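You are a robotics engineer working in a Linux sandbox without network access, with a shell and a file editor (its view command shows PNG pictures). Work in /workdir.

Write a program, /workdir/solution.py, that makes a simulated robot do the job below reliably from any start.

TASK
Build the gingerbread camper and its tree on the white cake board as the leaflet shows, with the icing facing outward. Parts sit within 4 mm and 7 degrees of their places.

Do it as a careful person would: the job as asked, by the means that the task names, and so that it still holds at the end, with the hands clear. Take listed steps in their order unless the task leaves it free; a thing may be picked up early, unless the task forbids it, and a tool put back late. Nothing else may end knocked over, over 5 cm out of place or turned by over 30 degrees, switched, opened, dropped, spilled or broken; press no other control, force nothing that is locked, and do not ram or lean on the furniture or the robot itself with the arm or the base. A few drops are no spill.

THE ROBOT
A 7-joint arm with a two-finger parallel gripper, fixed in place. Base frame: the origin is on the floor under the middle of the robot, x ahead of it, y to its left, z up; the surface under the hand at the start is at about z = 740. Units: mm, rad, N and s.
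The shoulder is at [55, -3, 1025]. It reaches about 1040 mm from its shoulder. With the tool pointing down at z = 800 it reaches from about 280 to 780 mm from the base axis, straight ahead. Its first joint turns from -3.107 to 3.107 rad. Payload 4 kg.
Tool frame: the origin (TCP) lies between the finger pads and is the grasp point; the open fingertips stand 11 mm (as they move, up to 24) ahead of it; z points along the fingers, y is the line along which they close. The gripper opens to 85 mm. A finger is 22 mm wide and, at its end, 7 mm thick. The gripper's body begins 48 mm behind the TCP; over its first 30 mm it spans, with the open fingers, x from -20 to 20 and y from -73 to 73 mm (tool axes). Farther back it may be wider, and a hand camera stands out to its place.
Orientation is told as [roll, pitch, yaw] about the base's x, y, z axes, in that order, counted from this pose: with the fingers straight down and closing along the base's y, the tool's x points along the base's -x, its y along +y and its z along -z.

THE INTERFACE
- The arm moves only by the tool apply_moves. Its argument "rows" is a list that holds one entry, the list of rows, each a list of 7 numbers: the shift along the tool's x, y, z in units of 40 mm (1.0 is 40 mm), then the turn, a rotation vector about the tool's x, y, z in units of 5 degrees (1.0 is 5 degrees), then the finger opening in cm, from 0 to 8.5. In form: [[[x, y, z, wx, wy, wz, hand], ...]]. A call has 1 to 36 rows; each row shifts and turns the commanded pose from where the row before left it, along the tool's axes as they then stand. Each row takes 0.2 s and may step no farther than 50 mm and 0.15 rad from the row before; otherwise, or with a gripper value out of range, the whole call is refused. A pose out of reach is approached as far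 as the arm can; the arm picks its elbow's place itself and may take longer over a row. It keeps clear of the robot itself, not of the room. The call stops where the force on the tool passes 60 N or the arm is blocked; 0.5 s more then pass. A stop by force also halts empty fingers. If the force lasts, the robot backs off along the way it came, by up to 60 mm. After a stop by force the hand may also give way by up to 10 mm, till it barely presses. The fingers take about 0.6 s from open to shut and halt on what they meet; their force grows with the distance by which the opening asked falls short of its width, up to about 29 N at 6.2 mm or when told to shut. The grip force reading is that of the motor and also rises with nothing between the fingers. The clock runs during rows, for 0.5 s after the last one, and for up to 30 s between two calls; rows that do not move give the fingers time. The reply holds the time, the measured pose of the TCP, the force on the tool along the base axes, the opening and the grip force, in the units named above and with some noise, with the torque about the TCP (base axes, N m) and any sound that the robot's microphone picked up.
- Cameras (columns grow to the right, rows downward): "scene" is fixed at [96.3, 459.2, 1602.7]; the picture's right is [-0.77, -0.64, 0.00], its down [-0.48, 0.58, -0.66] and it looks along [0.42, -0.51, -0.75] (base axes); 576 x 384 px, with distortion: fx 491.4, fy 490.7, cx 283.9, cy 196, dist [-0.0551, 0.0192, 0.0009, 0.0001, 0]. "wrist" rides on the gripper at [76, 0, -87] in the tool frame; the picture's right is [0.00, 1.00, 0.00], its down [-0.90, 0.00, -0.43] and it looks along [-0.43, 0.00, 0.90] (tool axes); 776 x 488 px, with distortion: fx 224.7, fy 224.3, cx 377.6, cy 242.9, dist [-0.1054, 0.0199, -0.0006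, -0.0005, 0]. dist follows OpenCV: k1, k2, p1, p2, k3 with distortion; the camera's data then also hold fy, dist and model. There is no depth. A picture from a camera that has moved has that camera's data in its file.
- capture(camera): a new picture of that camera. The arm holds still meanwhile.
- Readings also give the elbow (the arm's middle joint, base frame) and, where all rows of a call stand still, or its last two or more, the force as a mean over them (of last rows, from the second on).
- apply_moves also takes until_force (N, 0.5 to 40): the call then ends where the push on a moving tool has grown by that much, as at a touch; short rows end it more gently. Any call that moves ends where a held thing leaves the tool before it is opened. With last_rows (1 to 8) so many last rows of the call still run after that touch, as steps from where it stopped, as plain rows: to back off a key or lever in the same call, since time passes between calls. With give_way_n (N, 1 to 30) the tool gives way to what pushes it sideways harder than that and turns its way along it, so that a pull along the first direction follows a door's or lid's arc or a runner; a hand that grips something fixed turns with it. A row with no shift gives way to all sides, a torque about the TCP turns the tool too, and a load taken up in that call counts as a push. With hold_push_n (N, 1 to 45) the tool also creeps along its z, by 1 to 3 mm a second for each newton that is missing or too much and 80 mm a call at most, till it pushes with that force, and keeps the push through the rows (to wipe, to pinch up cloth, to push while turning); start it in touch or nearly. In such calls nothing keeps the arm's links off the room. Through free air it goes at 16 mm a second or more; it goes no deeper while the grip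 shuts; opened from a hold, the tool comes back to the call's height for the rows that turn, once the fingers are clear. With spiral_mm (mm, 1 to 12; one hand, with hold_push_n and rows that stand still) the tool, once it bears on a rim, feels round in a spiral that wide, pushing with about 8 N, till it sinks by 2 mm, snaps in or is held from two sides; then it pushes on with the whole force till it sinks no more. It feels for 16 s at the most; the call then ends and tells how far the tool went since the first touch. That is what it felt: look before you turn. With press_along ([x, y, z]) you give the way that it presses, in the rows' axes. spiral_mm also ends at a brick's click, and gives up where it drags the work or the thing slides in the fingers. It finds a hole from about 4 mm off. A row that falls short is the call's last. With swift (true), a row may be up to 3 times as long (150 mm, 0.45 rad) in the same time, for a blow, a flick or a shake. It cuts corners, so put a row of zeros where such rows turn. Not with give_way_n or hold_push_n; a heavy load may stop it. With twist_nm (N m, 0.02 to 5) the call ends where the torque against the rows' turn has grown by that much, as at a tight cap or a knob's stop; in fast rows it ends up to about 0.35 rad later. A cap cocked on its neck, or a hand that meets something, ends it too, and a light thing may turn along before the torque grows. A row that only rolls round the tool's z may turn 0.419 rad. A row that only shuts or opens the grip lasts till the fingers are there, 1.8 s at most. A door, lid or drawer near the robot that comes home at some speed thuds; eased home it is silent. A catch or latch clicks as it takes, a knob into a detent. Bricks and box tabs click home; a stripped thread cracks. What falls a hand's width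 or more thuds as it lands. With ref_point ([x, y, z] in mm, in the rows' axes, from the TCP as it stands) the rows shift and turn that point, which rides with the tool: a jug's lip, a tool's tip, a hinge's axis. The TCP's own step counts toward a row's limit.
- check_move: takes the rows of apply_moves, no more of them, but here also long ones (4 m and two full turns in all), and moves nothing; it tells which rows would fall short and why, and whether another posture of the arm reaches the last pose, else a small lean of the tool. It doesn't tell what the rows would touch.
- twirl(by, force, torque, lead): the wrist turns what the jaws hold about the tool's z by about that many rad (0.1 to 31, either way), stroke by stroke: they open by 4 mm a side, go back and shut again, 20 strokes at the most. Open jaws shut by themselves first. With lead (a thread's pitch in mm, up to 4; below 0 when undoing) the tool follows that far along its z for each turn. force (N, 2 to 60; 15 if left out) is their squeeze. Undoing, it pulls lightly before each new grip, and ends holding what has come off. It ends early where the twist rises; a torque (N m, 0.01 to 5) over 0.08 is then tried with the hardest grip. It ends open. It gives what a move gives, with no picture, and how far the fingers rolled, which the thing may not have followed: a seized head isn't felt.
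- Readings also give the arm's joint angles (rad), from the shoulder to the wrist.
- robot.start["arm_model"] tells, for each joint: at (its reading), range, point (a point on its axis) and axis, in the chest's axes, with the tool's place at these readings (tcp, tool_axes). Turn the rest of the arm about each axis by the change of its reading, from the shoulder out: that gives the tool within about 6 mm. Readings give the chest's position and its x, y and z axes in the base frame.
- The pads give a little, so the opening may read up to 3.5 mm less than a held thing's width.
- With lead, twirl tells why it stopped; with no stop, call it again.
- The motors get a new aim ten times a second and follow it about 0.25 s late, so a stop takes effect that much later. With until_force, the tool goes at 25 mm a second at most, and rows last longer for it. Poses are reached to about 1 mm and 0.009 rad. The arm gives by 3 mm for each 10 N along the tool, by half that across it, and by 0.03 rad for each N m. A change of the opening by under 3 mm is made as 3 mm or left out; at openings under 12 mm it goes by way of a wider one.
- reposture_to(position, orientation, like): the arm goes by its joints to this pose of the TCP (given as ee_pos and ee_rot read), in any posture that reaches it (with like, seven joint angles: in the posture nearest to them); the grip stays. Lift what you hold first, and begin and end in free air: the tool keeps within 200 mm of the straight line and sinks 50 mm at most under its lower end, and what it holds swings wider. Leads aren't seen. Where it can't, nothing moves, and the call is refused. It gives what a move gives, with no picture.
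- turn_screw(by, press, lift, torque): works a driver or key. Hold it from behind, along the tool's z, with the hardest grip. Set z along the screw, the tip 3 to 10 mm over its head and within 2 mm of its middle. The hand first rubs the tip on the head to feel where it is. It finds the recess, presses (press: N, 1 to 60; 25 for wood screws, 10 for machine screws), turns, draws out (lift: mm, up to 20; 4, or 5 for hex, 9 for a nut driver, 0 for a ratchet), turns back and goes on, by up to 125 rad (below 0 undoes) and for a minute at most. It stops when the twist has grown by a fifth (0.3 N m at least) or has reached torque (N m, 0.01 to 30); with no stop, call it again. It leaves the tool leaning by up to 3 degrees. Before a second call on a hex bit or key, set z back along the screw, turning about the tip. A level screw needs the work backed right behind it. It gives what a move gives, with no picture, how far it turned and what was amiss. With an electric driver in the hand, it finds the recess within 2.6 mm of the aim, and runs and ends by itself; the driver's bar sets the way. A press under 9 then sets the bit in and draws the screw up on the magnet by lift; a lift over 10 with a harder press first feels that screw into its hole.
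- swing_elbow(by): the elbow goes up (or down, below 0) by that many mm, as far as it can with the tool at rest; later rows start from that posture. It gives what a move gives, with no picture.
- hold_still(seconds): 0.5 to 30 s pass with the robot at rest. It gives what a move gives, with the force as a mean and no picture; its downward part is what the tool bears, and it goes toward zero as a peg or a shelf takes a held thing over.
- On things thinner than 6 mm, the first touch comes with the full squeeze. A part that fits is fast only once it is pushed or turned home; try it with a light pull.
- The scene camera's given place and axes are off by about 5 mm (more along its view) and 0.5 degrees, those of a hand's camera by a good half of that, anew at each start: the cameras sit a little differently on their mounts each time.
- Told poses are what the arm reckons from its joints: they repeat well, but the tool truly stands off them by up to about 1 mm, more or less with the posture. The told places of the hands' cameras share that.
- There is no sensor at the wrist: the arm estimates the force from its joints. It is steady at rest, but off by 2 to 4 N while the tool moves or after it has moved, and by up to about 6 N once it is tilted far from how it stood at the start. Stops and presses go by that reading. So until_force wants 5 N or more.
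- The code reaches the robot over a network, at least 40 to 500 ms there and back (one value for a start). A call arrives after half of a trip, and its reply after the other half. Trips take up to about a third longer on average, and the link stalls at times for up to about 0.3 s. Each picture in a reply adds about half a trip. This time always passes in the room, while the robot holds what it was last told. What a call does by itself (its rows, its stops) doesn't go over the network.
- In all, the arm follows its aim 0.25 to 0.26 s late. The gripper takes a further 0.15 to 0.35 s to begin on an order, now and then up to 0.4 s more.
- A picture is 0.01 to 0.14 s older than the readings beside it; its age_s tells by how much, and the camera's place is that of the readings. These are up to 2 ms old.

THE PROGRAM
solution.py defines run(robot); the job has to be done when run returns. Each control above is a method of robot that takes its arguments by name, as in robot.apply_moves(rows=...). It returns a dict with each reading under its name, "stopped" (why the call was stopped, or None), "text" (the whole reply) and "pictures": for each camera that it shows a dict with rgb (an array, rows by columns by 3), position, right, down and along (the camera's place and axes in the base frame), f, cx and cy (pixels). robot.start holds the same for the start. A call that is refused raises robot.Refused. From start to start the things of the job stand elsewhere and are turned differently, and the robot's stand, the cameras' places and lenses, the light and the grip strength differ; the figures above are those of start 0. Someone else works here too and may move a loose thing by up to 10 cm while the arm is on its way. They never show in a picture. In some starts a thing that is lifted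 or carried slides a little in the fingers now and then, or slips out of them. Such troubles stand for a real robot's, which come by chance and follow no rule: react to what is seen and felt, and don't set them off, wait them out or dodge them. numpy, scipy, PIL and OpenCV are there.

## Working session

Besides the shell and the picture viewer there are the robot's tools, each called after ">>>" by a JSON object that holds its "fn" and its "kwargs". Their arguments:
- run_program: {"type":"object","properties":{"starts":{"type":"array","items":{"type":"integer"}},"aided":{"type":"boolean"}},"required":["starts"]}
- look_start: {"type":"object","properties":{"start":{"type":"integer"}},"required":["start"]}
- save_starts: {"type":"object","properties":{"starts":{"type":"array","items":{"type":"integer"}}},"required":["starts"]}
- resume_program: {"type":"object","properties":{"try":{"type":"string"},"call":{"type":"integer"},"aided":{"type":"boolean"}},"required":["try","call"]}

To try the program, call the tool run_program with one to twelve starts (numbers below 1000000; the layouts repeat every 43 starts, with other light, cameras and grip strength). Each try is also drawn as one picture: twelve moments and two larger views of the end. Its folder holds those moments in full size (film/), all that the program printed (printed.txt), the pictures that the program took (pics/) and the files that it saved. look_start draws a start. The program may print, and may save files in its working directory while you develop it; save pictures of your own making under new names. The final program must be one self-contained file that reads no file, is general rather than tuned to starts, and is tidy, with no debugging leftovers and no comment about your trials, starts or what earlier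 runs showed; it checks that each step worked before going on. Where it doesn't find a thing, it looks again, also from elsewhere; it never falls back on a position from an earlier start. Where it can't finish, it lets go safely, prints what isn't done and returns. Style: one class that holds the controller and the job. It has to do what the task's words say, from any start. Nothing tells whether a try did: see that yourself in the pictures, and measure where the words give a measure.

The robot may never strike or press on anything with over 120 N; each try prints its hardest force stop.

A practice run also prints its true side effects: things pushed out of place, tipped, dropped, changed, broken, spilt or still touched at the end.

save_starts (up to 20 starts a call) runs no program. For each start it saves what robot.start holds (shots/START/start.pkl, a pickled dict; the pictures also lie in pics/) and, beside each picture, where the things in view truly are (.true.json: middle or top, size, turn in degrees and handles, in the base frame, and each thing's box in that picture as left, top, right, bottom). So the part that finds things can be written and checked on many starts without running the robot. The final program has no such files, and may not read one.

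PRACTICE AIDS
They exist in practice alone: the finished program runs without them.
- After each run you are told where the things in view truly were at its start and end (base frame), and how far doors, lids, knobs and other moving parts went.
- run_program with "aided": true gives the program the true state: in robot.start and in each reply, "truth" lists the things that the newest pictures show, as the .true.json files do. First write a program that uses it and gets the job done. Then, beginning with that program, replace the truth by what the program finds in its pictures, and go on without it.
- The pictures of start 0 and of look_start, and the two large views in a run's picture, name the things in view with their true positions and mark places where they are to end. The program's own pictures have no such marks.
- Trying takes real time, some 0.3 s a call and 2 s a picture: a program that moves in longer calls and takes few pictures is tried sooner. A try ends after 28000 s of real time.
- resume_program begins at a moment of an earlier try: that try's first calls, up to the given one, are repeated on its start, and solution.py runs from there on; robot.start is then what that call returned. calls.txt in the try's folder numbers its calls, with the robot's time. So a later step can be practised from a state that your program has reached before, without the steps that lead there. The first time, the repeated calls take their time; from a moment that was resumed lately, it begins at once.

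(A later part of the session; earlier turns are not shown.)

```bash
cd /workdir; wc -l src/*.py solution.py; cat src/c_job.py
```

```text
   239 src/a_models.py
   312 src/b_vision.py
   834 src/c_job.py
  1385 solution.py
  2770 total

def log(*words): print(*words, file=open("log.txt", "a"))  #DBG

BOARD, LARGE, SMALL, ROOF, HAND = "cake board", "large holder", "small holder", "roof", "hand"
CLEAR_LEVEL = TABLE + 152.0
WORK_AREA = [np.array([x, y]) for x in (100.0, 600.0) for y in (-750.0, -250.0, 250.0)]
LEVEL_TOOL = np.diag([-1.0, 1.0, -1.0])

# The leaflet's steps in their order: name, shape, where it waits, where it goes, and the turns
# about the upright that leave it as good.
STEPS = [
    ("first wheel", "wheel", (SMALL, pose(-46, -10, 8.5)), (BOARD, pose(-59, 52.5, 8.5, 180)), (0, 180)),
    ("second wheel", "wheel", (SMALL, pose(46, -10, 8.5)), (BOARD, pose(-59, -52.5, 8.5)), (0, 180)),
    ("rear wall", "end wall", (LARGE, pose(48, 75)), (BOARD, pose(-99, 0, 0, -90)), (0,)),
    ("front wall", "end wall", (LARGE, pose(-48, 75)), (BOARD, pose(25, 0, 0, 90)), (0,)),
    ("window side", "window side", (LARGE, pose(yaw=180)), (BOARD, pose(-37, 37, 0, 180)), (0,)),
    ("door side", "door side", (LARGE, pose(0, -75)), (BOARD, pose(-37, -37)), (0,)),
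    (ROOF, "roof", (None, None), (BOARD, pose(-37, 0, 82)), (0,)),
    *[(f"{colour} gumdrop", f"{colour} gumdrop", (SMALL, pose(x, -55)), (ROOF, pose(*RINGS[colour], 7)),
       tuple(range(0, 360, 30))) for colour, x in (("yellow", 0), ("green", -55), ("red", 55))],
    ("forked tree", "forked tree", (SMALL, pose(-46, 45)), (BOARD, pose(93, 0)), (0, 180)),
    ("pointed tree", "pointed tree", (SMALL, pose(46, 45, -13)), (BOARD, pose(93, 0, 0, 90)), (0, 180)),
]

# For each sort of part: its width between the fingers, the fingertips' height on it, how far at
# most under its width the fingers are sent, the grip force to reach, and how deep it goes into its place.
HOLDS = {"wheel": (44, -6, 1.3, 2.0, 13), "wall": (7, 43, 0.97, 2.2, 12), "side": (7, 59, 0.97, 2.2, 12),
         "roof": (26, 9.5, 2.2, 3.4, 9), "gumdrop": (16.4, 6.5, 0.85, 1.6, 4),
         "forked": (7, 42, 0.97, 2.0, 12), "pointed": (7, 74, 0.97, 2.0, 72)}

# The tops that a loose gumdrop may lie on: their height and half sizes.
TOPS = {ROOF: (7, (73, 50)), SMALL: (0, (90, 75)), LARGE: (0, (95, 100)), BOARD: (0, (140, 85))}


def hand_boxes(opening):
    """Boxes (low and high corners, with y taken without its sign) that hold the hand, camera and wrist."""
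    inner, tip = opening / 2, fingertip(opening)
    boxes = [((-11, inner, tip - 38), (11, inner + 8, tip)), ((-14, inner, tip - 45), (14, inner + 24, tip - 30)),
             ((-38, 0, tip - 125), (38, 45, tip - 75)), ((-47, 0, -340), (47, 47, tip - 125)),
             ((30, 0, -125), (103, 25, -70)), ((0, 0, -180), (88, 48, -130))]
    for back, part in ((45, 0.0), (55, 0.25), (65, 0.5), (75, 0.75), (85, 1.0)):
        width = (1 - part) * (inner + 34) + part * (66 + opening / 12)
        boxes.append(((-20, inner, tip - back - 10 - 15 * part), (20, width, tip - back)))
    return np.array(boxes, float)


def wrap(angle):
    return (angle + np.pi) % (2 * np.pi) - np.pi


class CamperBuilder:
    """Finds the kit, then fetches and seats its parts in the leaflet's order."""

    def __init__(self, robot):
        self.robot = robot
        self.reply = robot.start
        self.bias, self.pose_pairs = np.zeros(3), []
        self.aim = self.tool()
        self.opening = min(85.0, float(robot.start["grip_width"]))
        self.correction, self.headroom = np.eye(4), 0.0
        joints = np.array(robot.start["arm_model"]["point"], float)
        self.shoulder = np.r_[joints[0, :2], joints[1, 2]] + robot.start["chest position"]
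        self.arm_length = np.linalg.norm(joints[3] - joints[1]) + np.linalg.norm(joints[5] - joints[3])
        self.hand_length = np.linalg.norm(robot.start["arm_model"]["tcp"] - joints[5])
        self.things = {name: SimpleNamespace(name=name, kind=kind, shape=SHAPES[kind], host=None, seat=None)
                       for name, kind in ((BOARD, "board"), (LARGE, LARGE), (SMALL, SMALL))}
        for name, kind, (host, seat), (goal_host, goal), turns in STEPS:
            sort = next(word for word in kind.split() if word in HOLDS)
            width, grip_level, squeeze, firmness, entry = HOLDS[sort]
            self.things[name] = SimpleNamespace(
                name=name, kind=kind, sort=sort, shape=SHAPES[kind], host=host, seat=seat, home=seat, source=None,
                goal_host=goal_host, goals=[goal @ pose(yaw=turn) for turn in turns], width=width,
                grip_level=grip_level, squeeze=squeeze, firmness=firmness, entry=entry, done=False)
        self.parts = [self.things[step[0]] for step in STEPS]

    # ---- moving the arm

    def tool(self):
        result = pose(*(self.reply["ee_pos"] + self.bias))
        result[:3, :3] = Rotation.from_euler("xyz", self.reply["ee_rot"]).as_matrix() @ LEVEL_TOOL
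        return result

    def stretch(self, tool):
        """How much longer than the straight arm the way from the shoulder to the wrist is."""
        return np.linalg.norm(tool[:3, 3] - self.hand_length * tool[:3, 2] - self.shoulder) - self.arm_length

    def eased(self, tool):
        """The pose, leaned outward just enough to be well within reach."""
        outward = (tool[:3, 3] - self.shoulder) * (1, 1, 0)
        lean = Rotation.from_rotvec(np.cross(outward, UP) / np.linalg.norm(outward), degrees=True).as_matrix()
        tool = tool.copy()
        for _ in range(60):
            if self.stretch(tool) < -12:
                break
            tool[:3, :3] = lean @ tool[:3, :3]
        return tool

    def polar(self, tool):
        """Radius, bearing, height, the camera side's heading from the outward way, and the lean."""
        offset = tool[:3, 3] - self.shoulder
        bearing = np.arctan2(offset[1], offset[0])
        axis = np.cross(-UP, tool[:3, 2])
        lean = axis * np.arccos(np.clip(-tool[2, 2], -1, 1)) / (np.linalg.norm(axis) + 1e-12)
        level = Rotation.from_rotvec(-lean).as_matrix() @ tool[:3, :3]
        heading = wrap(np.arctan2(level[1, 0], level[0, 0]) - bearing)
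        lean = Rotation.from_euler("z", -bearing).apply(lean)
        return np.array([np.hypot(*offset[:2]), bearing, tool[2, 3], heading, *lean[:2]])

    def from_polar(self, values):
        radius, bearing, height, heading, *lean = values
        return (pose(*self.shoulder[:2], height, np.degrees(bearing))
                @ nudge([radius, 0, 0, *np.degrees(lean), 0]) @ pose(yaw=np.degrees(heading), roll=180))

    def follow(self, path, **options):
        """Sends a path of near poses as rows; tells why it stopped early, if it did."""
        while path:
            batch, path = path[:36], path[36:]
            steps = [difference(*pair) for pair in zip([self.aim] + batch, batch)]
            rows = [[*(step[:3] / 40).tolist(), *(step[3:] / 5).tolist(), self.opening / 10] for step in steps]
            self.reply, self.aim = self.robot.apply_moves(rows=[rows], **options), batch[-1]
            lag, stopped = difference(self.aim, self.tool()), self.reply["stopped"]
            if "heard" in self.reply["text"]: log("   HEARD", [l for l in self.reply["text"].split("\n") if "heard" in l], self.reply["t"])  #DBG
            if stopped:
                log("   stopped:", self.reply["stopped"], lag.round(1), self.reply["wrist_force"], self.reply["finger_force"])  #DBG
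                self.aim = self.tool()
                if "left the tool" not in stopped or not self.holding():
                    return stopped
                nearest = int(np.argmin([np.linalg.norm(difference(self.aim, target)) for target in batch]))
                path = self.straight(self.aim, batch[nearest], 20.0) + batch[nearest + 1:] + path
            elif np.linalg.norm(np.array(steps)[:, :3], axis=1).sum() > 40:
                if np.linalg.norm(lag[:3]) > 3.5: log("   lag", lag.round(1), [l for l in self.reply["text"].split("\n") if "reach" in l], self.reply["joint angles"])  #DBG
                self.aim = self.aim @ nudge(0.6 * lag)
        return None

    def straight(self, start, target, stride, turn=6.0):
        step = difference(start, target)
        count = max(1, int(np.ceil(max(np.linalg.norm(step[:3]) / stride, np.linalg.norm(step[3:]) / turn))))
        return [start @ nudge(step * k / count) for k in range(1, count + 1)]

    def line(self, target, stride=25.0, **options):
        return self.follow(self.straight(self.aim, target, stride), **options)

    def settle(self, target):
        """Brings the measured pose onto the target."""
        for _ in range(3):
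            error = difference(self.tool(), target)
            if np.linalg.norm(error[:3]) < 0.45 and np.linalg.norm(error[3:]) < 0.3:
                break
            wanted = self.aim @ nudge(0.8 * error)
            self.line(wanted, 4.0)
            self.aim = self.aim @ nudge(0.5 * difference(self.aim, target))

    def clear_height(self):
        """The TCP height at which the hand and what it holds pass over everything."""
        hang = fingertip(0)
        for thing in self.riders(HAND):
            hang = max(hang, -(moved(thing.seat, thing.shape.corners) @ self.aim[2, :3]).min())
        return CLEAR_LEVEL + self.headroom + hang

    def swing(self, stops, **options):
        """Goes on through these polar poses, round the robot rather than across it."""
        path = [self.aim]
        for first, last in zip(stops, stops[1:]):
            span = np.abs(last - first) / (30, 30 / max(first[0], last[0]), 30, 0.12, 0.08, 0.08)
            count = int(np.ceil(max(np.linalg.norm(span[:3]), span[3] + abs(last[1] - first[1]) / 0.12, *span[4:])))
            for values in np.linspace(first, last, count + 1)[1:]:
                path += self.straight(path[-1], self.eased(self.from_polar(values)), 40.0, 8.0)
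        return self.follow(path[1:] or path, **options)

    def travel(self, target):
        """Up, across above everything, and gently down; true if it arrived. The wrist never turns through its stop."""
        here, there = self.polar(self.aim), self.polar(target)
        here[3] += 2 * np.pi * np.round((self.reply["joint angles"][6] - here[3]) / (2 * np.pi))
        if np.linalg.norm(target[:2, 3] - self.aim[:2, 3]) > 12 or abs(here[3] - there[3]) > 0.1:
            stops = [here] + [np.r_[stop[:2], max(stop[2], self.clear_height()), stop[3:]] for stop in (here, there)]
            if abs(here[1] - there[1]) > 0.35 and here[0] + there[0] > 1200:
                stops.insert(2, np.r_[600, (stops[1][1:] + stops[2][1:]) / 2])
            if self.swing(stops):
                self.headroom += 40
                if self.headroom > 80:
                    raise RuntimeError("something is in the arm's way")
                return False
            if abs(self.reply["joint angles"][2]) > 0.9:
                self.reply = self.robot.swing_elbow(by=200)
            here = stops[-1]
            if np.allclose(here, there):
                return True
        lowering = there[2] < min(here[2], self.clear_height()) - 2
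        return not self.swing([here, there], **({"until_force": 12} if lowering else {}))

    def rise(self):
        """Draws the hand straight up, clear of everything."""
        self.travel(shifted(self.aim, max(0.0, self.clear_height() - self.aim[2, 3]) * UP))

    def set_fingers(self, opening):
        self.opening = opening
        self.follow([self.aim])

    def grips_with(self, force):
        """Whether the fingers squeeze this hard; a reading close to it is averaged with further ones."""
        readings = [self.reply["finger_force"]]
        while len(readings) < 4 and abs(np.mean(readings) - force) < 0.7 / len(readings):
            self.reply = self.robot.hold_still(seconds=0.5)
            readings.append(self.reply["finger_force"])
        return np.mean(readings) > force

    def holding(self):
        return self.grips_with(0.6)

    def grip(self, part, width):
        """Closes onto a part a little further each time, since a full squeeze would crack or dent it."""
        wide, asked = self.opening, width - 0.45
        for attempt in range(12):
            self.set_fingers(asked)
            gap = self.reply["grip_width"]
            log(f"   grip asked {asked:.2f} gap {gap} force {self.reply['finger_force']}", self.reply["wrist_force"])  #DBG
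            if self.grips_with(part.firmness * max(0.68, 1 - 0.06 * attempt)):
                return True
            self.set_fingers(wide - 0.13 * (attempt % 4))
            # A gumdrop's width depends on where it is touched, so the fingers feel their way to it.
            felt = part.sort == "gumdrop"
            if attempt > 1 and gap < part.width - (3.0 if felt else 0.8):
                break
            asked = (gap if felt else width) - part.squeeze * min(1.0, 0.82 + 0.06 * attempt)
        return False

    # ---- what is where

    def where(self, name, tool=None):
        """The pose of a thing, of the hand, or of the table for no name; None while it is not known."""
        if name is None:
            return np.eye(4)
        if name == HAND:
            return self.tool() if tool is None else tool
        thing = self.things[name]
        host = self.where(thing.host, tool)
        return None if host is None or thing.seat is None else host @ thing.seat

    def put(self, part, host, frame):
        part.host, part.seat = host, np.linalg.inv(self.where(host)) @ frame

    def ground_of(self, name):
        """The thing on the table that carries this one."""
        while name is not None and self.things[name].host is not None:
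            name = self.things[name].host
        return name

    def level_of(self, name):
        """The height of a thing's top, or of the table for no name."""
        return TABLE if name is None else self.where(name)[2, 3] + TOPS[name][0]

    def support_under(self, origin, ray, height):
        """Where a ray passes this high over the first top under it, and the thing with that top."""
        for name in (*TOPS, None):
            point = origin + ray * (self.level_of(name) + height - origin[2]) / ray[2]
            if name is None or (np.abs(moved(np.linalg.inv(self.where(name)), point)[:2]) < TOPS[name][1]).all():
                return point, name

    def riders(self, name):
        direct = [thing for thing in self.things.values() if thing.host == name]
        return direct + [rider for thing in direct for rider in self.riders(thing.name)]

    def known(self):
        return [thing for thing in self.things.values() if self.where(thing.name) is not None]

    def clearance(self, tool, opening, spared):
        """The least gap between the hand at this pose and the kit, but for the spared things."""
        points = np.vstack([moved(self.where(thing.name), thing.shape.points[::3])
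                            for thing in self.known() if thing.name not in spared])
        points = moved(np.linalg.inv(tool), points[points[:, 2] > tool[2, 3] - 12])
< truncated lines 277-564 >
...eading % 180 != 0
            grasp = (pose(yaw=heading) @ pose(dip * roof, 0, part.grip_level + dip)
                     @ pose(pitch=-pitch, roll=180) @ pose(z=-fingertip(part.width)))
            taking, lean = min((self.awkwardness(part, start @ grasp @ pose(roll=lean), 18) + 1.5 * abs(lean), lean)
                               for lean in (0, -1.5, 1.5))
            putting, choice = min((self.awkwardness(part, self.where(host) @ goal @ grasp, 25), choice)
                                  for choice, goal in enumerate(goals))
            ways.append(SimpleNamespace(cost=taking + putting + pitch / 8 + lengthwise, host=host, goal=goals[choice],
                                        grasp=grasp, lean=lean, width=part.width + 8 * lengthwise))
            ways[-1].note = f"heading {heading} pitch {pitch} lean {lean} goal {choice}"  #DBG
        return min(ways, key=lambda way: way.cost)

    def plan_return(self, part):
        """A way to set a stray gumdrop on its waiting place, so near upright that it rights itself there."""
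        start = self.where(part.name)
        centre, tilt = moved(start, GUMDROP_MIDDLE * UP), tilt_of(start)
        room = centre[2] - self.level_of(part.host) - (5.5 if part.host == ROOF else 1.5)
        ways = []
        for heading, first in product(range(0, 360, 180 if tilt > 1 else 30), range(-15, 56, 5 if tilt > 1 else 15)):
            # The tool's pitch when it takes and when it puts, and how far a fingertip's corner then dips.
            pitches = np.array([first, np.clip(first + np.cos(np.radians(heading)) * tilt, -15, 55)])
            sines, cosines = np.sin(np.radians(pitches)), np.cos(np.radians(pitches))
            ahead = 5 * np.sign(pitches.sum())
            dips = 11 * np.abs(sines) - ahead * sines
            cover = min(5.0, (room - dips[0]) / cosines[0])
            tool = (pose(*centre, bearing_of(start[:, 2]) + heading) @ pose(pitch=-first, roll=180)
                    @ pose(ahead, 0, cover - fingertip(part.width)))
            grasp, left = np.linalg.inv(start) @ tool, tilt - np.ptp(pitches)
            height = max(GUMDROP_MIDDLE * np.cos(np.radians(left)) + 9 * np.sin(np.radians(left)),
                         cover * cosines[1] + dips[1]) + 1
            goals = [part.home @ pose(z=height, yaw=turn, pitch=left) @ pose(z=-GUMDROP_MIDDLE) for turn in range(0, 360, 30)]
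            putting, choice = min((self.awkwardness(part, self.where(SMALL) @ goal @ grasp, 25), choice)
                                  for choice, goal in enumerate(goals))
            cost = (self.awkwardness(part, tool, 18) + putting + left / 4 + 2 * max(0, left - 30)
                    + 10 * max(0, 3.5 - cover) + np.abs(pitches).sum() / 20)
            ways.append(SimpleNamespace(cost=cost, host=SMALL, goal=goals[choice], grasp=grasp, lean=0, width=18.4))
            ways[-1].note = f"NOTE return heading {heading} pitches {pitches} cover {cover:.1f} left {left:.0f} height {height:.1f}"  #DBG
        return min(ways, key=lambda way: way.cost)

    def next_way(self, part):
        """Straight to its place, unless a stray gumdrop or a far roof has to be gripped anew on a holder."""
        if part.sort == "gumdrop" and (tilt_of(part.seat) > 1 or part.host == ROOF):
            return self.plan_return(part)
        way = self.plan(part, part.goal_host, part.goals)
        if part.sort == "gumdrop" and self.clearance(self.where(part.name) @ way.grasp, way.width + 14, [part.name]) < 3:
            return self.plan_return(part)
        if part.sort == "roof" and part.host is None and way.cost > 5:
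            return self.plan(part, LARGE, [pose(yaw=turn) for turn in range(0, 360, 20)])
        return way

    # ---- the job

    def rise_of(self, part):
        """How far the hand rises from its grasp until the fingertips are well over the part."""
        return part.shape.corners[:, 2].max() - part.grip_level + 22

    def way_down(self, target, rises):
        """The heights over a target at which the hand stops to look, beginning above everything."""
        clear = self.clear_height() - target[2, 3]
        return [clear, *rises] if clear > rises[0] + 20 else rises

    def reach_for(self, part, way):
        """Brings the open fingers round a part; false if it has moved or something was in the way."""
        self.opening = way.width + 14
        planned = self.where(part.name)
        for rise in self.way_down(planned @ way.grasp, [self.rise_of(part)]):
            if not (self.travel(self.eased(shifted(planned @ way.grasp, rise * UP))) and self.sight(self.look(), part)
                    and np.abs(difference(planned, self.where(part.name))).max() < 2.5):
                return False
        target = self.where(part.name) @ way.grasp @ pose(roll=way.lean)
        if self.line(shifted(target, 18 * UP), 6.0, until_force=10) or self.line(target, 4.0, until_force=10):
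            return False
        self.settle(target)
        fit = self.refit([self.look()], part.name, [0, 1], [2, 2], [5, 3, 2])
        aside = (np.linalg.inv(way.grasp[:3, :3]) @ np.r_[fit.values, 0])[1]
        if fit.area < 150:
            return True
        if fit.colour < 0.4 or abs(aside) > 2.5:
            return False
        if abs(aside) > 0.8:
            self.settle(target @ pose(y=aside))
        return True

    def pick(self, part, way):
        """Takes a part and lifts it a little; false if it was not there or did not come along."""
        if self.reach_for(part, way) and self.grip(part, way.width):
            miss = difference(self.tool(), self.where(part.name) @ way.grasp @ pose(roll=way.lean))
            log("   closed", self.reply["grip_width"], self.reply["finger_force"], self.reply["wrist_force"], miss.round(2))  #DBG
            part.source = part.host, part.seat
            part.host, part.seat = HAND, nudge(miss * (1, 0, 1, 0, 0, 0)) @ np.linalg.inv(way.grasp)
            self.line(shifted(self.aim, 18 * UP), 3.0)
            log("   lifted", self.reply["grip_width"], self.reply["finger_force"], self.reply["wrist_force"])  #DBG
            if part.sort == "roof":
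                self.measure_held(self.look(), part)
            if self.still_held(part):
                return True
        self.line(self.eased(shifted(self.aim, self.rise_of(part) * UP)), 8.0)
        return False

    def still_held(self, part):
        """Whether the part is still between the fingers; if not, it will be looked for where it was taken."""
        if not self.holding():
            log("   LOST")  #DBG
            part.host, part.seat = part.source
            self.set_fingers(self.opening + 14)
        return part.host == HAND

    def measure_held(self, view, part):
        """Updates how the roof or an upright gumdrop hangs in the fingers."""
        if part.sort == "roof":
            fit = self.refit([view], ROOF, [0, 1, 2, 4, 5], [3, 0.5, 3, 4, 0.5], [8, 5, 3, 2], pivot=pose(z=15))
        else:
            fit = self.refit([view], part.name, [0, 1], [1, 1], [4, 3, 2])
        if fit.share > 0.6:
            part.seat = fit.seat

    def carry(self, part, host, goal):
        """Brings the held part just over its goal; false if it slipped out or the goal has moved."""
        # A side wall comes down a little outside, so that it does not brush the end walls.
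        side = part.sort == "side"
        goal = goal @ pose(y=-2.5 * side)
        for rise in self.way_down(self.where(host) @ goal @ np.linalg.inv(part.seat),
                                  [90 if side else part.entry + 25, part.entry + 4]):
            planned = self.where(host) @ goal
            arrived = self.travel(shifted(planned @ np.linalg.inv(part.seat), rise * UP))
            view = self.look()
            if not self.still_held(part):
                return False
            if ROOF in (part.name, host):
                self.measure_held(view, part)
            if not (self.track(view, host) and arrived and np.abs(difference(planned, self.where(host) @ goal)).max() < 2.5):
                self.recheck(host)
                return False
        return True

    def insert(self, part, target):
        """Lowers the held part into its place; false if it stuck on the way."""
        above = shifted(target, (part.entry + 3) * UP)
        self.line(above, 2.0)
        self.settle(above)
        stopped = self.line(target, 1.5, until_force=12)
        if stopped and self.tool()[2, 3] > target[2, 3] + part.entry / 2:
            self.line(above, 3.0)
            return False
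        if not stopped:
            self.settle(target)
        return True

    def place(self, part, host, goal):
        """Seats the held part and lets go of it; false if it has to be tried again."""
        if not self.carry(part, host, goal):
            return False
        target = self.where(host) @ goal @ np.linalg.inv(part.seat)
        if not self.insert(part, target):
            return False
        log("   seated", (self.tool()[:3, 3] - target[:3, 3]).round(2), self.reply["wrist_force"], self.reply["grip_width"], self.reply["finger_force"])  #DBG
        self.set_fingers(self.reply["grip_width"] + 14)
        part.host, part.seat = host, goal
        self.line(self.eased(shifted(target, self.rise_of(part) * UP)), 8.0)
        return True

    def at_goal(self, part):
        if part.host != part.goal_host:
            return False
        if part.sort == "gumdrop":
            return tilt_of(part.seat) < 1 and np.linalg.norm(part.seat[:3, 3] - part.goals[0][:3, 3]) < 3
        errors = np.array([difference(goal, part.seat) for goal in part.goals]).reshape(-1, 2, 3)
        return (np.linalg.norm(errors, axis=2) < (4, 6)).all(axis=1).any()

    def sits_in_ring(self, part):
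        """Whether a gumdrop stands on the floor of its ring; one that is caught on the rim stands higher."""
        if self.at_goal(part):
            views = self.look_round(part, (120, 45, -45, -120))
            fit = self.refit(views, ROOF, [0, 1, 5], [2, 2, 2], [4, 3, 2])
            if fit.share > 0.5:
                self.things[ROOF].seat = fit.seat
                level = self.refit(views, ROOF, [2], [2], [3, 2]).values[0]
                fit = self.refit(views, part.name, [0, 1, 2], [3, 3, 3], [6, 4, 3, 2])
                log(f"   ring height {fit.values[2] - level:.2f} share {fit.share:.2f}", "NOTE" if fit.values[2] - level > 0.4 else "")  #DBG
                if fit.colour > 0.6 and fit.share > 0.6 and np.linalg.norm(fit.values[:2]) < 2.5:
                    return fit.values[2] - level < 0.65
        self.locate(part)
        return False

    def inspect(self, part):
        """Whether a part that was let go sits in its place; if not, where it is instead is noted."""
        if part.sort == "gumdrop":
            return self.sits_in_ring(part) or (self.at_goal(part) and self.sits_in_ring(part))
        fit = self.refit([self.look()], part.name, range(6), [3] * 6, [6, 4, 3, 2])
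        if fit.colour < 0.45 or fit.share < 0.6 or np.abs(fit.values).max() > 3:
            log("   NOTE second look")  #DBG
            self.recheck(part.host)
            views = [self.look_from(self.where(part.name)[:2, 3], 300, turn) for turn in (90, 0, -90)]
            fit = self.refit(views, part.name, range(6), [5] * 6, [10, 6, 4, 3, 2])
            if fit.colour < 0.4 or fit.share < 0.45:
                raise RuntimeError(f"the {part.name} does not stand where it was put")
            seat, part.seat = part.seat, fit.seat
            if self.at_goal(part):
                part.seat = seat
        return self.at_goal(part)

    def install(self, part):
        """Takes one step of the leaflet, and tries again until the part is seen in its place."""
        for _ in range(10):
            if part.host != HAND:
                way = self.next_way(part)
                log(f"   plan {part.name}: cost {way.cost:.1f} {way.host} {way.note}")  #DBG
                if not self.pick(part, way):
                    log("   PICK FAILED")  #DBG
                    self.locate(part)
                    continue
            if self.place(part, way.host, way.goal):
                if self.inspect(part):
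                    part.done = True
                    return
            elif part.host != HAND:
                self.locate(part)
        raise RuntimeError(f"the {part.name} could not be seated")

    def review(self):
        """Looks the work over from three sides; a part that shows out of its place is no longer done."""
        for _ in range(3):
            views = [self.look_from(self.where(BOARD)[:2, 3], 330, turn) for turn in (120, 0, -120)]
            if all(self.track(view, BOARD) for view in views):
                break
            self.recheck(BOARD)
        for part in self.parts:
            fit = self.refit(views, part.name, [0, 1, 2], [2, 2, 2], [4, 3, 2])
            if fit.area > 500 and min(fit.colour, fit.share) < 0.4:
                log("   NOTE review doubts", part.name)  #DBG
                part.done = False
                if part.sort != "gumdrop":
                    raise RuntimeError(f"the {part.name} no longer shows in its place")
                part.done = self.inspect(part)

    def let_go(self):
        """Puts a held part back, or else sets it down gently, and takes the hand out of the way."""
        for part in self.riders(HAND):
            with suppress(RuntimeError):
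                self.place(part, *part.source)
            if part.host == HAND:
                hang = self.clear_height() - CLEAR_LEVEL - self.headroom
                self.line(shifted(self.aim, (TABLE + hang - self.aim[2, 3]) * UP), 2.0, until_force=6)
                self.set_fingers(self.opening + 14)
                part.host, part.seat = None, None
        self.rise()

    def find_kit(self):
        scene = make_view(self.robot.start["pictures"]["scene"])
        for name in (BOARD, LARGE, SMALL, ROOF):
            guess, merit = self.search(scene, name, WORK_AREA, 260)
            self.find(name, guess[:2, 3] if merit > 0.2 else None)
            if name == BOARD:
                self.calibrate()

    def build(self):
        try:
            self.find_kit()
            for _ in range(3):
                waiting = [part for part in self.parts if not part.done]
                for part in waiting:
                    log("STEP", part.name, self.reply["t"])  #DBG
                    self.install(part)
                if waiting:
                    log("STEP review 0")  #DBG
                    self.review()
        except (RuntimeError, self.robot.Refused) as trouble:
            log("GAVE UP", trouble)  #DBG
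            print(f"Stopped: {trouble}.")
            with suppress(RuntimeError, self.robot.Refused):
                self.let_go()
        missing = [part.name for part in self.parts if not part.done]
        print(f"Not done: {', '.join(missing)}." if missing else "The camper and its tree are built.")


def run(robot):
    CamperBuilder(robot).build()
```

```bash
cd /workdir; sed -n '/STEP roof/,/STEP yellow/p' runs/045_start95/log.txt | cut -c1-260 | head -80
```

```text
STEP roof 310.4
   plan roof: cost 1.6 cake board heading 180 pitch 10 lean 0 goal 0
   v50 fit roof: [0.04 0.07 0.03] +-[0.12 0.11 0.16] share 0.90 n 533 colour 0.75 area 9785 least 0.85
   v51 fit roof: [-0.17  0.11 -0.  ] +-[0.07 0.08 0.1 ] share 0.82 n 480 colour 0.77 area 20566 least 0.78
   v52 fit roof: [-0.06 -0.01] +-[0.06 0.07] share 0.77 n 474 colour 0.73 area 29931 least 0.75
   grip asked 25.55 gap 25.8 force 0.0 [0.5, 0.4, 1.0]
   grip asked 24.20 gap 25.8 force 7.0 [0.9, 0.6, 0.4]
   closed 25.8 7.0 [0.9, 0.6, 0.4] [-0.08 -0.5  -0.1   0.04 -0.03  0.08]
   lifted 25.8 7.5 [-0.2, -0.1, -2.6]
   v53 fit roof: [-2.32  0.16 11.21 -0.08  0.18] +-[0.09 0.07 0.16 0.18 0.09] share 0.83 n 437 colour 0.70 area 24433 least 0.72
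   HEARD ['heard: thud'] 335.2
   stopped: stopped in row 19: the held thing left the tool; the commanded pose is now the measured one [-106.9   70.5  -19.9   -6.    -3.4   45.2] [-0.2, -1.4, -0.2] 0.1
   LOST
   v55 fit roof: [ 0.    0.25 -0.01] +-[10.    1.12  5.  ] share 0.00 n 1 colour 0.33 area 11137 least 0.01
   search roof: [ 279.7 -573.9  740.    -0.    -0.  -108. ] merit 0.02
   search roof: [ 387.8 -490.8  740.     0.     0.    82.1] merit 0.17
   search roof: [ 478.3 -685.5  740.     0.     0.    32.8] merit 0.10
   search roof: [ 343.3 -511.4  740.    -0.    -0.  -174.9] merit 0.39
   search roof: [ 337.1 -510.3  740.    -0.    -0.  -176.1] merit 0.28
   search roof: [ 322.2 -296.2  740.    -0.    -0.  -159.5] merit 0.05
   search roof: [438.4 -15.9 740.    0.    0.    9.6] merit 0.01
   lag [-2.5 -0.9  4.   0.3  0.4  0. ] [] [-1.775, 0.641, -0.042, 0.881, 0.019, 1.627, 1.672]
   search roof: [  -6.4 -465.5  740.     0.     0.    10.4] merit 0.01
GAVE UP the roof was not found
```

```bash
cd /workdir; sed -n 275,566p src/c_job.py
```

```text
    # ---- seeing

    def match_readings(self, camera):
        """Tells the camera's told place on the tool apart from the steady offset of the TCP's reading."""
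        self.pose_pairs.append((shifted(self.tool(), -self.bias), camera))
        tools, cameras = np.array(self.pose_pairs).transpose(1, 0, 2, 3)
        terms = np.vstack([np.c_[tool[:3, :3], np.eye(3)] for tool in tools] + [np.c_[np.zeros((3, 3)), 0.3 * np.eye(3)]])
        values = np.linalg.lstsq(terms, np.r_[(cameras - tools)[:, :3, 3].ravel(), 0, 0, 0], rcond=None)[0]
        mount, self.bias = pose(*values[:3]), values[3:]
        mount[:3, :3] = Rotation.from_matrix((np.linalg.inv(tools) @ cameras)[:, :3, :3]).mean().as_matrix()
        return mount

    def look(self):
        reply = self.robot.capture(camera="wrist")
        picture = reply["pictures"]["wrist"]
        self.truth = reply.get("truth")  #DBG
        view = make_view(picture, self.correction)
        view.tool = view.told @ np.linalg.inv(self.match_readings(view.told))
        view.blinds = [(make_shape(hand_faces(self.reply["grip_width"])), view.tool)]
        self.dump(view, picture)  #DBG
        return view

    def dump(self, view, picture):  #DBG
        import pickle, sys  #DBG
        self.count = getattr(self, "count", 0) + 1  #DBG
        state = {n: (t.host, t.seat) for n, t in self.things.items()}  #DBG
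        view.number = self.count  #DBG
        picture = {**picture, "rgb": cv2.imencode(".png", picture["rgb"])[1]}  #DBG
        pickle.dump(dict(picture=picture, reply={k: v for k, v in self.reply.items() if k != "pictures"}, truth=self.truth, state=state, correction=self.correction, tool=view.tool, bias=self.bias, by=next(n for n in (sys._getframe(k).f_code.co_name for k in (3, 4, 5)) if n not in ('look', '<listcomp>') and n != "look_from")), open(f"v{self.count:03d}.pkl", "wb"))  #DBG

    def refit(self, views, name, freedom, spread, reaches, pivot=None):
        """Fits a thing, with what rides on it, along some of the pivot's six freedoms; nothing is changed."""
        known = self.known()
        group = [name] + [rider.name for rider in self.riders(name)]
        chosen = [k for k, thing in enumerate(known) if thing.name in group]
        start = self.things[name].seat
        pivot = start if pivot is None else pivot
        offset = np.linalg.inv(pivot) @ start

        def seat_for(values):
            step = np.zeros(6)
            step[freedom] = values
            return pivot @ nudge(step) @ offset

        def arrange(values, view):
            self.things[name].seat = seat_for(values)
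            bodies = [(thing.shape, self.where(thing.name, view.tool)) for thing in known]
            self.things[name].seat = start
            return view.camera, bodies

        fit = fit_edges(views, arrange, chosen, spread, reaches)
        fit.seat = seat_for(fit.values)
        colours, areas = np.array([agreement(view, arrange(fit.values, view)[1], chosen) for view in views]).T
        fit.area = areas.sum()
        fit.colour = colours @ areas / max(1, fit.area)
        log(f"   v{getattr(views[-1], 'number', 0)} fit {name}: {fit.values.round(2)} +-{fit.doubt.round(2)} share {fit.share:.2f} n {fit.count} colour {fit.colour:.2f} area {areas.sum():.0f} least {fit.least_share:.2f}")  #DBG
        return fit

    def search(self, view, name, centres, radius):
        """The best pose for a thing on the table around these centres, and how well it fits."""
        level = TABLE if name == ROOF else TABLE + BASE_HEIGHT
        bodies = [(self.things[name].shape, np.eye(4))]
        bodies += [(rider.shape, rider.seat) for rider in self.things.values() if rider.host == name]
        view = copy(view)
        view.blinds = view.blinds + [(held.shape, self.where(held.name, view.tool)) for held in self.riders(HAND)]
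        found = [item for centre in centres for item in sweep(view, bodies, level, centre, radius)]
        best, best_merit = None, 0.0
        for _, guess in sorted(found, key=lambda item: -item[0])[:8]:
            def arrange(values, view, guess=guess):
                frame = guess @ pose(values[0], values[1], 0, values[2])
                return view.camera, [(shape, frame @ seat) for shape, seat in bodies]

            reaches = [5, 3, 2] if view.tool is None else [8, 5, 3, 2]
            fit = fit_edges([view], arrange, range(len(bodies)), [20, 20, 10], reaches)
            arranged = arrange(fit.values, view)[1]
            merit = fit.share * agreement(view, arranged, range(len(bodies)))[0] * min(1.0, fit.count / 150)
            if merit > best_merit:
                best, best_merit = arranged[0][1], merit
        log(f"   search {name}: {None if best is None else difference(np.eye(4), best).round(1)} merit {best_merit:.2f}")  #DBG
        return best, best_merit

    def heading_at(self, spot, turn):
        """The yaw of a tool over the spot whose camera side is turned this far from the outward way."""
        return bearing_of(spot[:2] - self.shoulder[:2]) + turn

    def look_from(self, spot, height, turn):
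        """A picture with the camera this high over the table, nearly above the spot."""
        tool = pose(*spot[:2], TABLE + height, self.heading_at(spot, turn), roll=180) @ pose(-60, 0, 87)
        if self.riders(HAND):
            tool[2, 3] = max(tool[2, 3], self.clear_height())
        for _ in range(3):
            if np.linalg.norm(tool[:2, 3] - self.shoulder[:2]) < 740:
                tool[:2, 3] += 0.5 * (spot[:2] - moved(self.eased(tool), [60, 0, -87])[:2])
        self.travel(self.eased(tool))
        return self.look()

    def find(self, name, hint=None):
        """Finds a thing that stands on the table: near the hint, by the scene camera, then all over."""
        def spots():
            if hint is not None:
                yield hint[:2], 300, 90
            guess, merit = self.search(make_view(self.robot.capture(camera="scene")["pictures"]["scene"]),
                                       name, WORK_AREA, 260)
            if merit > 0.2:
                yield guess[:2, 3], 300, -90
                yield guess[:2, 3], 380, 90
            for bearing in np.radians([-45, -75, -15, 15, -100]):
                yield self.shoulder[:2] + 560 * np.array([np.cos(bearing), np.sin(bearing)]), 420, 90

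        self.things[name].seat = None
        for spot, height, turn in spots():
            for _ in range(2):
                guess, merit = self.search(self.look_from(spot, height, turn), name, [spot], 0.7 * height)
                if merit < 0.3:
                    break
                if merit > 0.42 and np.linalg.norm(guess[:2, 3] - spot) < 110:
                    self.put(self.things[name], None, guess)
                    return
                spot, height = guess[:2, 3], 300
        raise RuntimeError(f"the {name} was not found")

    def track(self, view, name):
        """Updates a thing, and all that it stands on, from a picture; false if one is not near its known place."""
        if name is None:
            return True
        if not self.track(view, self.things[name].host):
            return False
        fit = self.refit([view], name, [0, 1, 5], [10, 10, 5], [8, 5, 3, 2])
        if fit.share < 0.5 or fit.least_share < 0.2 or fit.colour < 0.4 or fit.count < 30:
            return False
        if fit.doubt.max() > 0.35:
            if np.abs(fit.values).max() > 3:
                return False
            fit = self.refit([view], name, [0, 1, 5], [0.5, 0.5, 0.2], [3, 2])
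        self.things[name].seat = fit.seat
        return True

    def recheck(self, name):
        """Confirms where the thing on the table that carries this one stands, or finds it anew."""
        ground = self.ground_of(name)
        if ground is not None:
            spot = self.where(ground)[:2, 3]
            if not self.track(self.look_from(spot, 300, 90), ground):
                self.find(ground, spot)

    def sight(self, view, part):
        """Updates a part and what it stands on from a picture; false if it is not near its known place."""
        if part.sort == "roof":
            return self.track(view, ROOF)
        if not self.track(view, part.host):
            return False
        if part.sort != "gumdrop" or tilt_of(part.seat) > 1:
            return self.refit([view], part.name, [0, 1], [1, 1], [3, 2]).colour > 0.45
        fit = self.refit([view], part.name, [0, 1], [3, 3], [6, 4, 3, 2])
        if fit.colour > 0.6:
            part.seat = fit.seat
        return fit.colour > 0.6

    def spot_gumdrop(self, views, part):
        """Looks among the blobs of its colour for a gumdrop that all views show at one place, unlike a printed one."""
        view, colour = views[0], COLOUR_INDEX[part.kind.split()[0]]
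        mask = (likeness(view).argmax(axis=0) == colour) & (likeness(view)[colour] > 0.55)
        _, _, stats, centres = cv2.connectedComponentsWithStats(mask.astype(np.uint8))
        eye, best = view.camera[:3, 3], (0.55, part.host, part.seat)
        for area, (column, row) in zip(stats[1:, cv2.CC_STAT_AREA], centres[1:].round().astype(int)):
            ray = view.camera[:3, :3] @ pixel_rays(view)[row, column]
            if area < 20 or ray[2] > -0.3:
                continue
            point, host = self.support_under(eye, ray, 10)
            if not 0.3 < area / (17 * view.matrix[0, 0] / ((point - eye) @ view.camera[:3, 2])) ** 2 < 2.5:
                continue
            self.put(part, host, pose(*(point - 10 * UP)))
            fit = self.refit([view], part.name, [0, 1], [4, 4], [4, 3, 2])
            part.seat = fit.seat
            colours = [self.refit([other], part.name, [0, 1], [2, 2], [3, 2]).colour for other in views[1:]]
            merit = min(fit.colour, *colours) * (0.7 + 0.3 * fit.share)
            if merit > best[0]:
                best = merit, host, fit.seat
        merit, part.host, part.seat = best
        return merit > 0.55

    def shows_whole(self, view, part):
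        """Whether neither the hand nor another part stands between the camera and this part."""
        bare = copy(view)
        bare.blinds = []
        others = [thing for thing in self.known() if thing.name not in (part.name, part.host)]
        bodies = [(thing.shape, self.where(thing.name)) for thing in [part] + others]
        return agreement(view, bodies, [0])[1] > 0.93 * agreement(bare, bodies[:1], [0])[1]

    def look_round(self, part, turns):
        """Slanting pictures of a gumdrop from these sides, from as near as the kit allows."""
        centre, views = moved(self.where(part.name), GUMDROP_MIDDLE * UP), []
        for turn in turns:
            for height in range(100, 220, 20):
                tool = self.eased(pose(*centre, self.heading_at(centre, turn)) @ pose(0.9 * height, 0, height)
                                  @ pose(pitch=25, roll=180) @ pose(-76, 0, 87))
                if self.clearance(shifted(tool, -25 * UP), self.opening, []) > 10:
                    break
            self.travel(tool)
            views.append(self.look())
        return views

    def survey(self, part):
        """Tells from views all round how a gumdrop stands, leans or lies; false if they disagree."""
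        views = self.look_round(part, (135, 80, 25, -25, -80, -135))
        fit = self.refit(views, part.name, [0, 1, 2], [3, 3, 3], [6, 4, 3, 2])
        if fit.share > 0.8 and fit.colour > 0.6 and fit.count > 60 and abs(fit.values[2]) < 0.8:
            log("   NOTE upright")  #DBG
            part.seat = part.seat @ pose(*fit.values[:2])
            return True
        centre, floor = moved(self.where(part.name), GUMDROP_MIDDLE * UP), self.level_of(part.host)
        blobs = [(view, silhouette(view, part.kind.split()[0], centre)) for view in views if self.shows_whole(view, part)]
        blobs = [(view, blob) for view, blob in blobs if blob is not None]
        if len(blobs) < 3:
            return False
        middle, misfit = fit_silhouettes(blobs, part.shape, centre, floor)
        log("   NOTE survey", middle[:3, 3].round(1), f"tilt {tilt_of(middle):.0f} toward {bearing_of(middle[:, 2]):.0f} misfit {misfit:.2f}")  #DBG
        if misfit > 1.5:
            return False
        if tilt_of(middle) < 7:
            self.put(part, part.host, pose(*middle[:2, 3], floor))
        else:
            self.put(part, part.host, pose(*middle[:3, 3], bearing_of(middle[:, 2]), tilt_of(middle))
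                     @ pose(z=-GUMDROP_MIDDLE))
        return True

    def locate_gumdrop(self, part):
        """Looks for a gumdrop round its last place, then round the holders and the board."""
        self.recheck(part.host)
        for name, turn in product((part.name, SMALL, BOARD, LARGE), (90, -60)):
            views = [self.look_from(self.where(name)[:2, 3], height, turn) for height in (280, 400)]
            if self.spot_gumdrop(views, part) and self.survey(part):
                return
        raise RuntimeError(f"the {part.name} was not found")

    def locate(self, part):
        """Looks for a part that is not where it was, from several places."""
        if part.sort == "gumdrop":
            return self.locate_gumdrop(part)
        self.recheck(part.name)
        last = self.where(part.name)[:2, 3]
        if any(self.sight(self.look_from(last, height, turn), part) for height, turn in ((280, 90), (280, -60), (400, 0))):
            return
        if part.sort != "roof":
            raise RuntimeError(f"the {part.name} was not found")
        self.find(ROOF, last)

    def calibrate(self):
        """Finds the wrist camera's true place on its mount from views of the board at several turns."""
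        board = self.things[BOARD]

        def arrange(values, view):
            return view.told @ nudge(values[:6]), [(board.shape, board.seat @ pose(*values[6:8], 0, values[8]))]

        for _ in range(3):
            views = [self.look_from(moved(board.seat, [along, 0, 0]), height, turn) for along, height, turn in
                     ((0, 270, 135), (-50, 240, 60), (40, 240, -10), (-40, 240, -75), (20, 260, -140))]
            fit = fit_edges(views, arrange, [0], [4, 4, 5, 0.5, 0.5, 0.5, 15, 15, 5], [16, 12, 8, 5, 3, 2, 2])
            log("calibration", fit.values.round(2), fit.doubt.round(2), fit.share)  #DBG
            if fit.share > 0.9:
                self.correction, board.seat = nudge(fit.values[:6]), arrange(fit.values, views[0])[1][0][1]
                return
            self.find(BOARD, board.seat[:2, 3])
        raise RuntimeError("the wrist camera could not be calibrated on the board")

    # ---- planning

    def awkwardness(self, part, tool, rise):
        """A cost for working on the part with the tool at this pose and up to rise above it."""
        stretch = max(self.stretch(tool), self.stretch(shifted(tool, rise * UP)))
        cramp = max(0, -400 - self.stretch(tool))
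        gap = self.clearance(tool, part.width + 14, [part.name])
        turn = abs(self.polar(tool)[3])
        return (0.3 * cramp + 5 * max(0, cramp - 50) + 0.5 * max(0, stretch + 16) + 20 * max(0, stretch + 5)
                + 3 * max(0, 6 - gap) + 30 * (gap < 1) + 0.2 * turn + 40 * max(0, turn - 2.5))

    def plan(self, part, host, goals):
        """The cheapest way to take an upright part to one of these goals on the host."""
        roof = part.sort == "roof"
        headings = {"roof": (0, 180, 90, 270), "wheel": (90, 270), "gumdrop": range(0, 360, 30)}.get(part.sort, (0, 180))
        pitches = {"roof": (0, 10, 20, 30, 38, 46, 54), "wheel": (0, 10, 20, 30), "gumdrop": (0,)}.get(part.sort, (0, 10, 20, 30))
        start, ways = self.where(part.name), []
        for heading, pitch in product(headings, pitches):
            dip, lengthwise = 11 * np.sin(np.radians(pitch)), roof and heading % 180 != 0
            grasp = (pose(yaw=heading) @ pose(dip * roof, 0, part.grip_level + dip)
                     @ pose(pitch=-pitch, roll=180) @ pose(z=-fingertip(part.width)))
            taking, lean = min((self.awkwardness(part, start @ grasp @ pose(roll=lean), 18) + 1.5 * abs(lean), lean)
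                               for lean in (0, -1.5, 1.5))
            putting, choice = min((self.awkwardness(part, self.where(host) @ goal @ grasp, 25), choice)
                                  for choice, goal in enumerate(goals))
            ways.append(SimpleNamespace(cost=taking + putting + pitch / 8 + lengthwise, host=host, goal=goals[choice],
                                        grasp=grasp, lean=lean, width=part.width + 8 * lengthwise))
```

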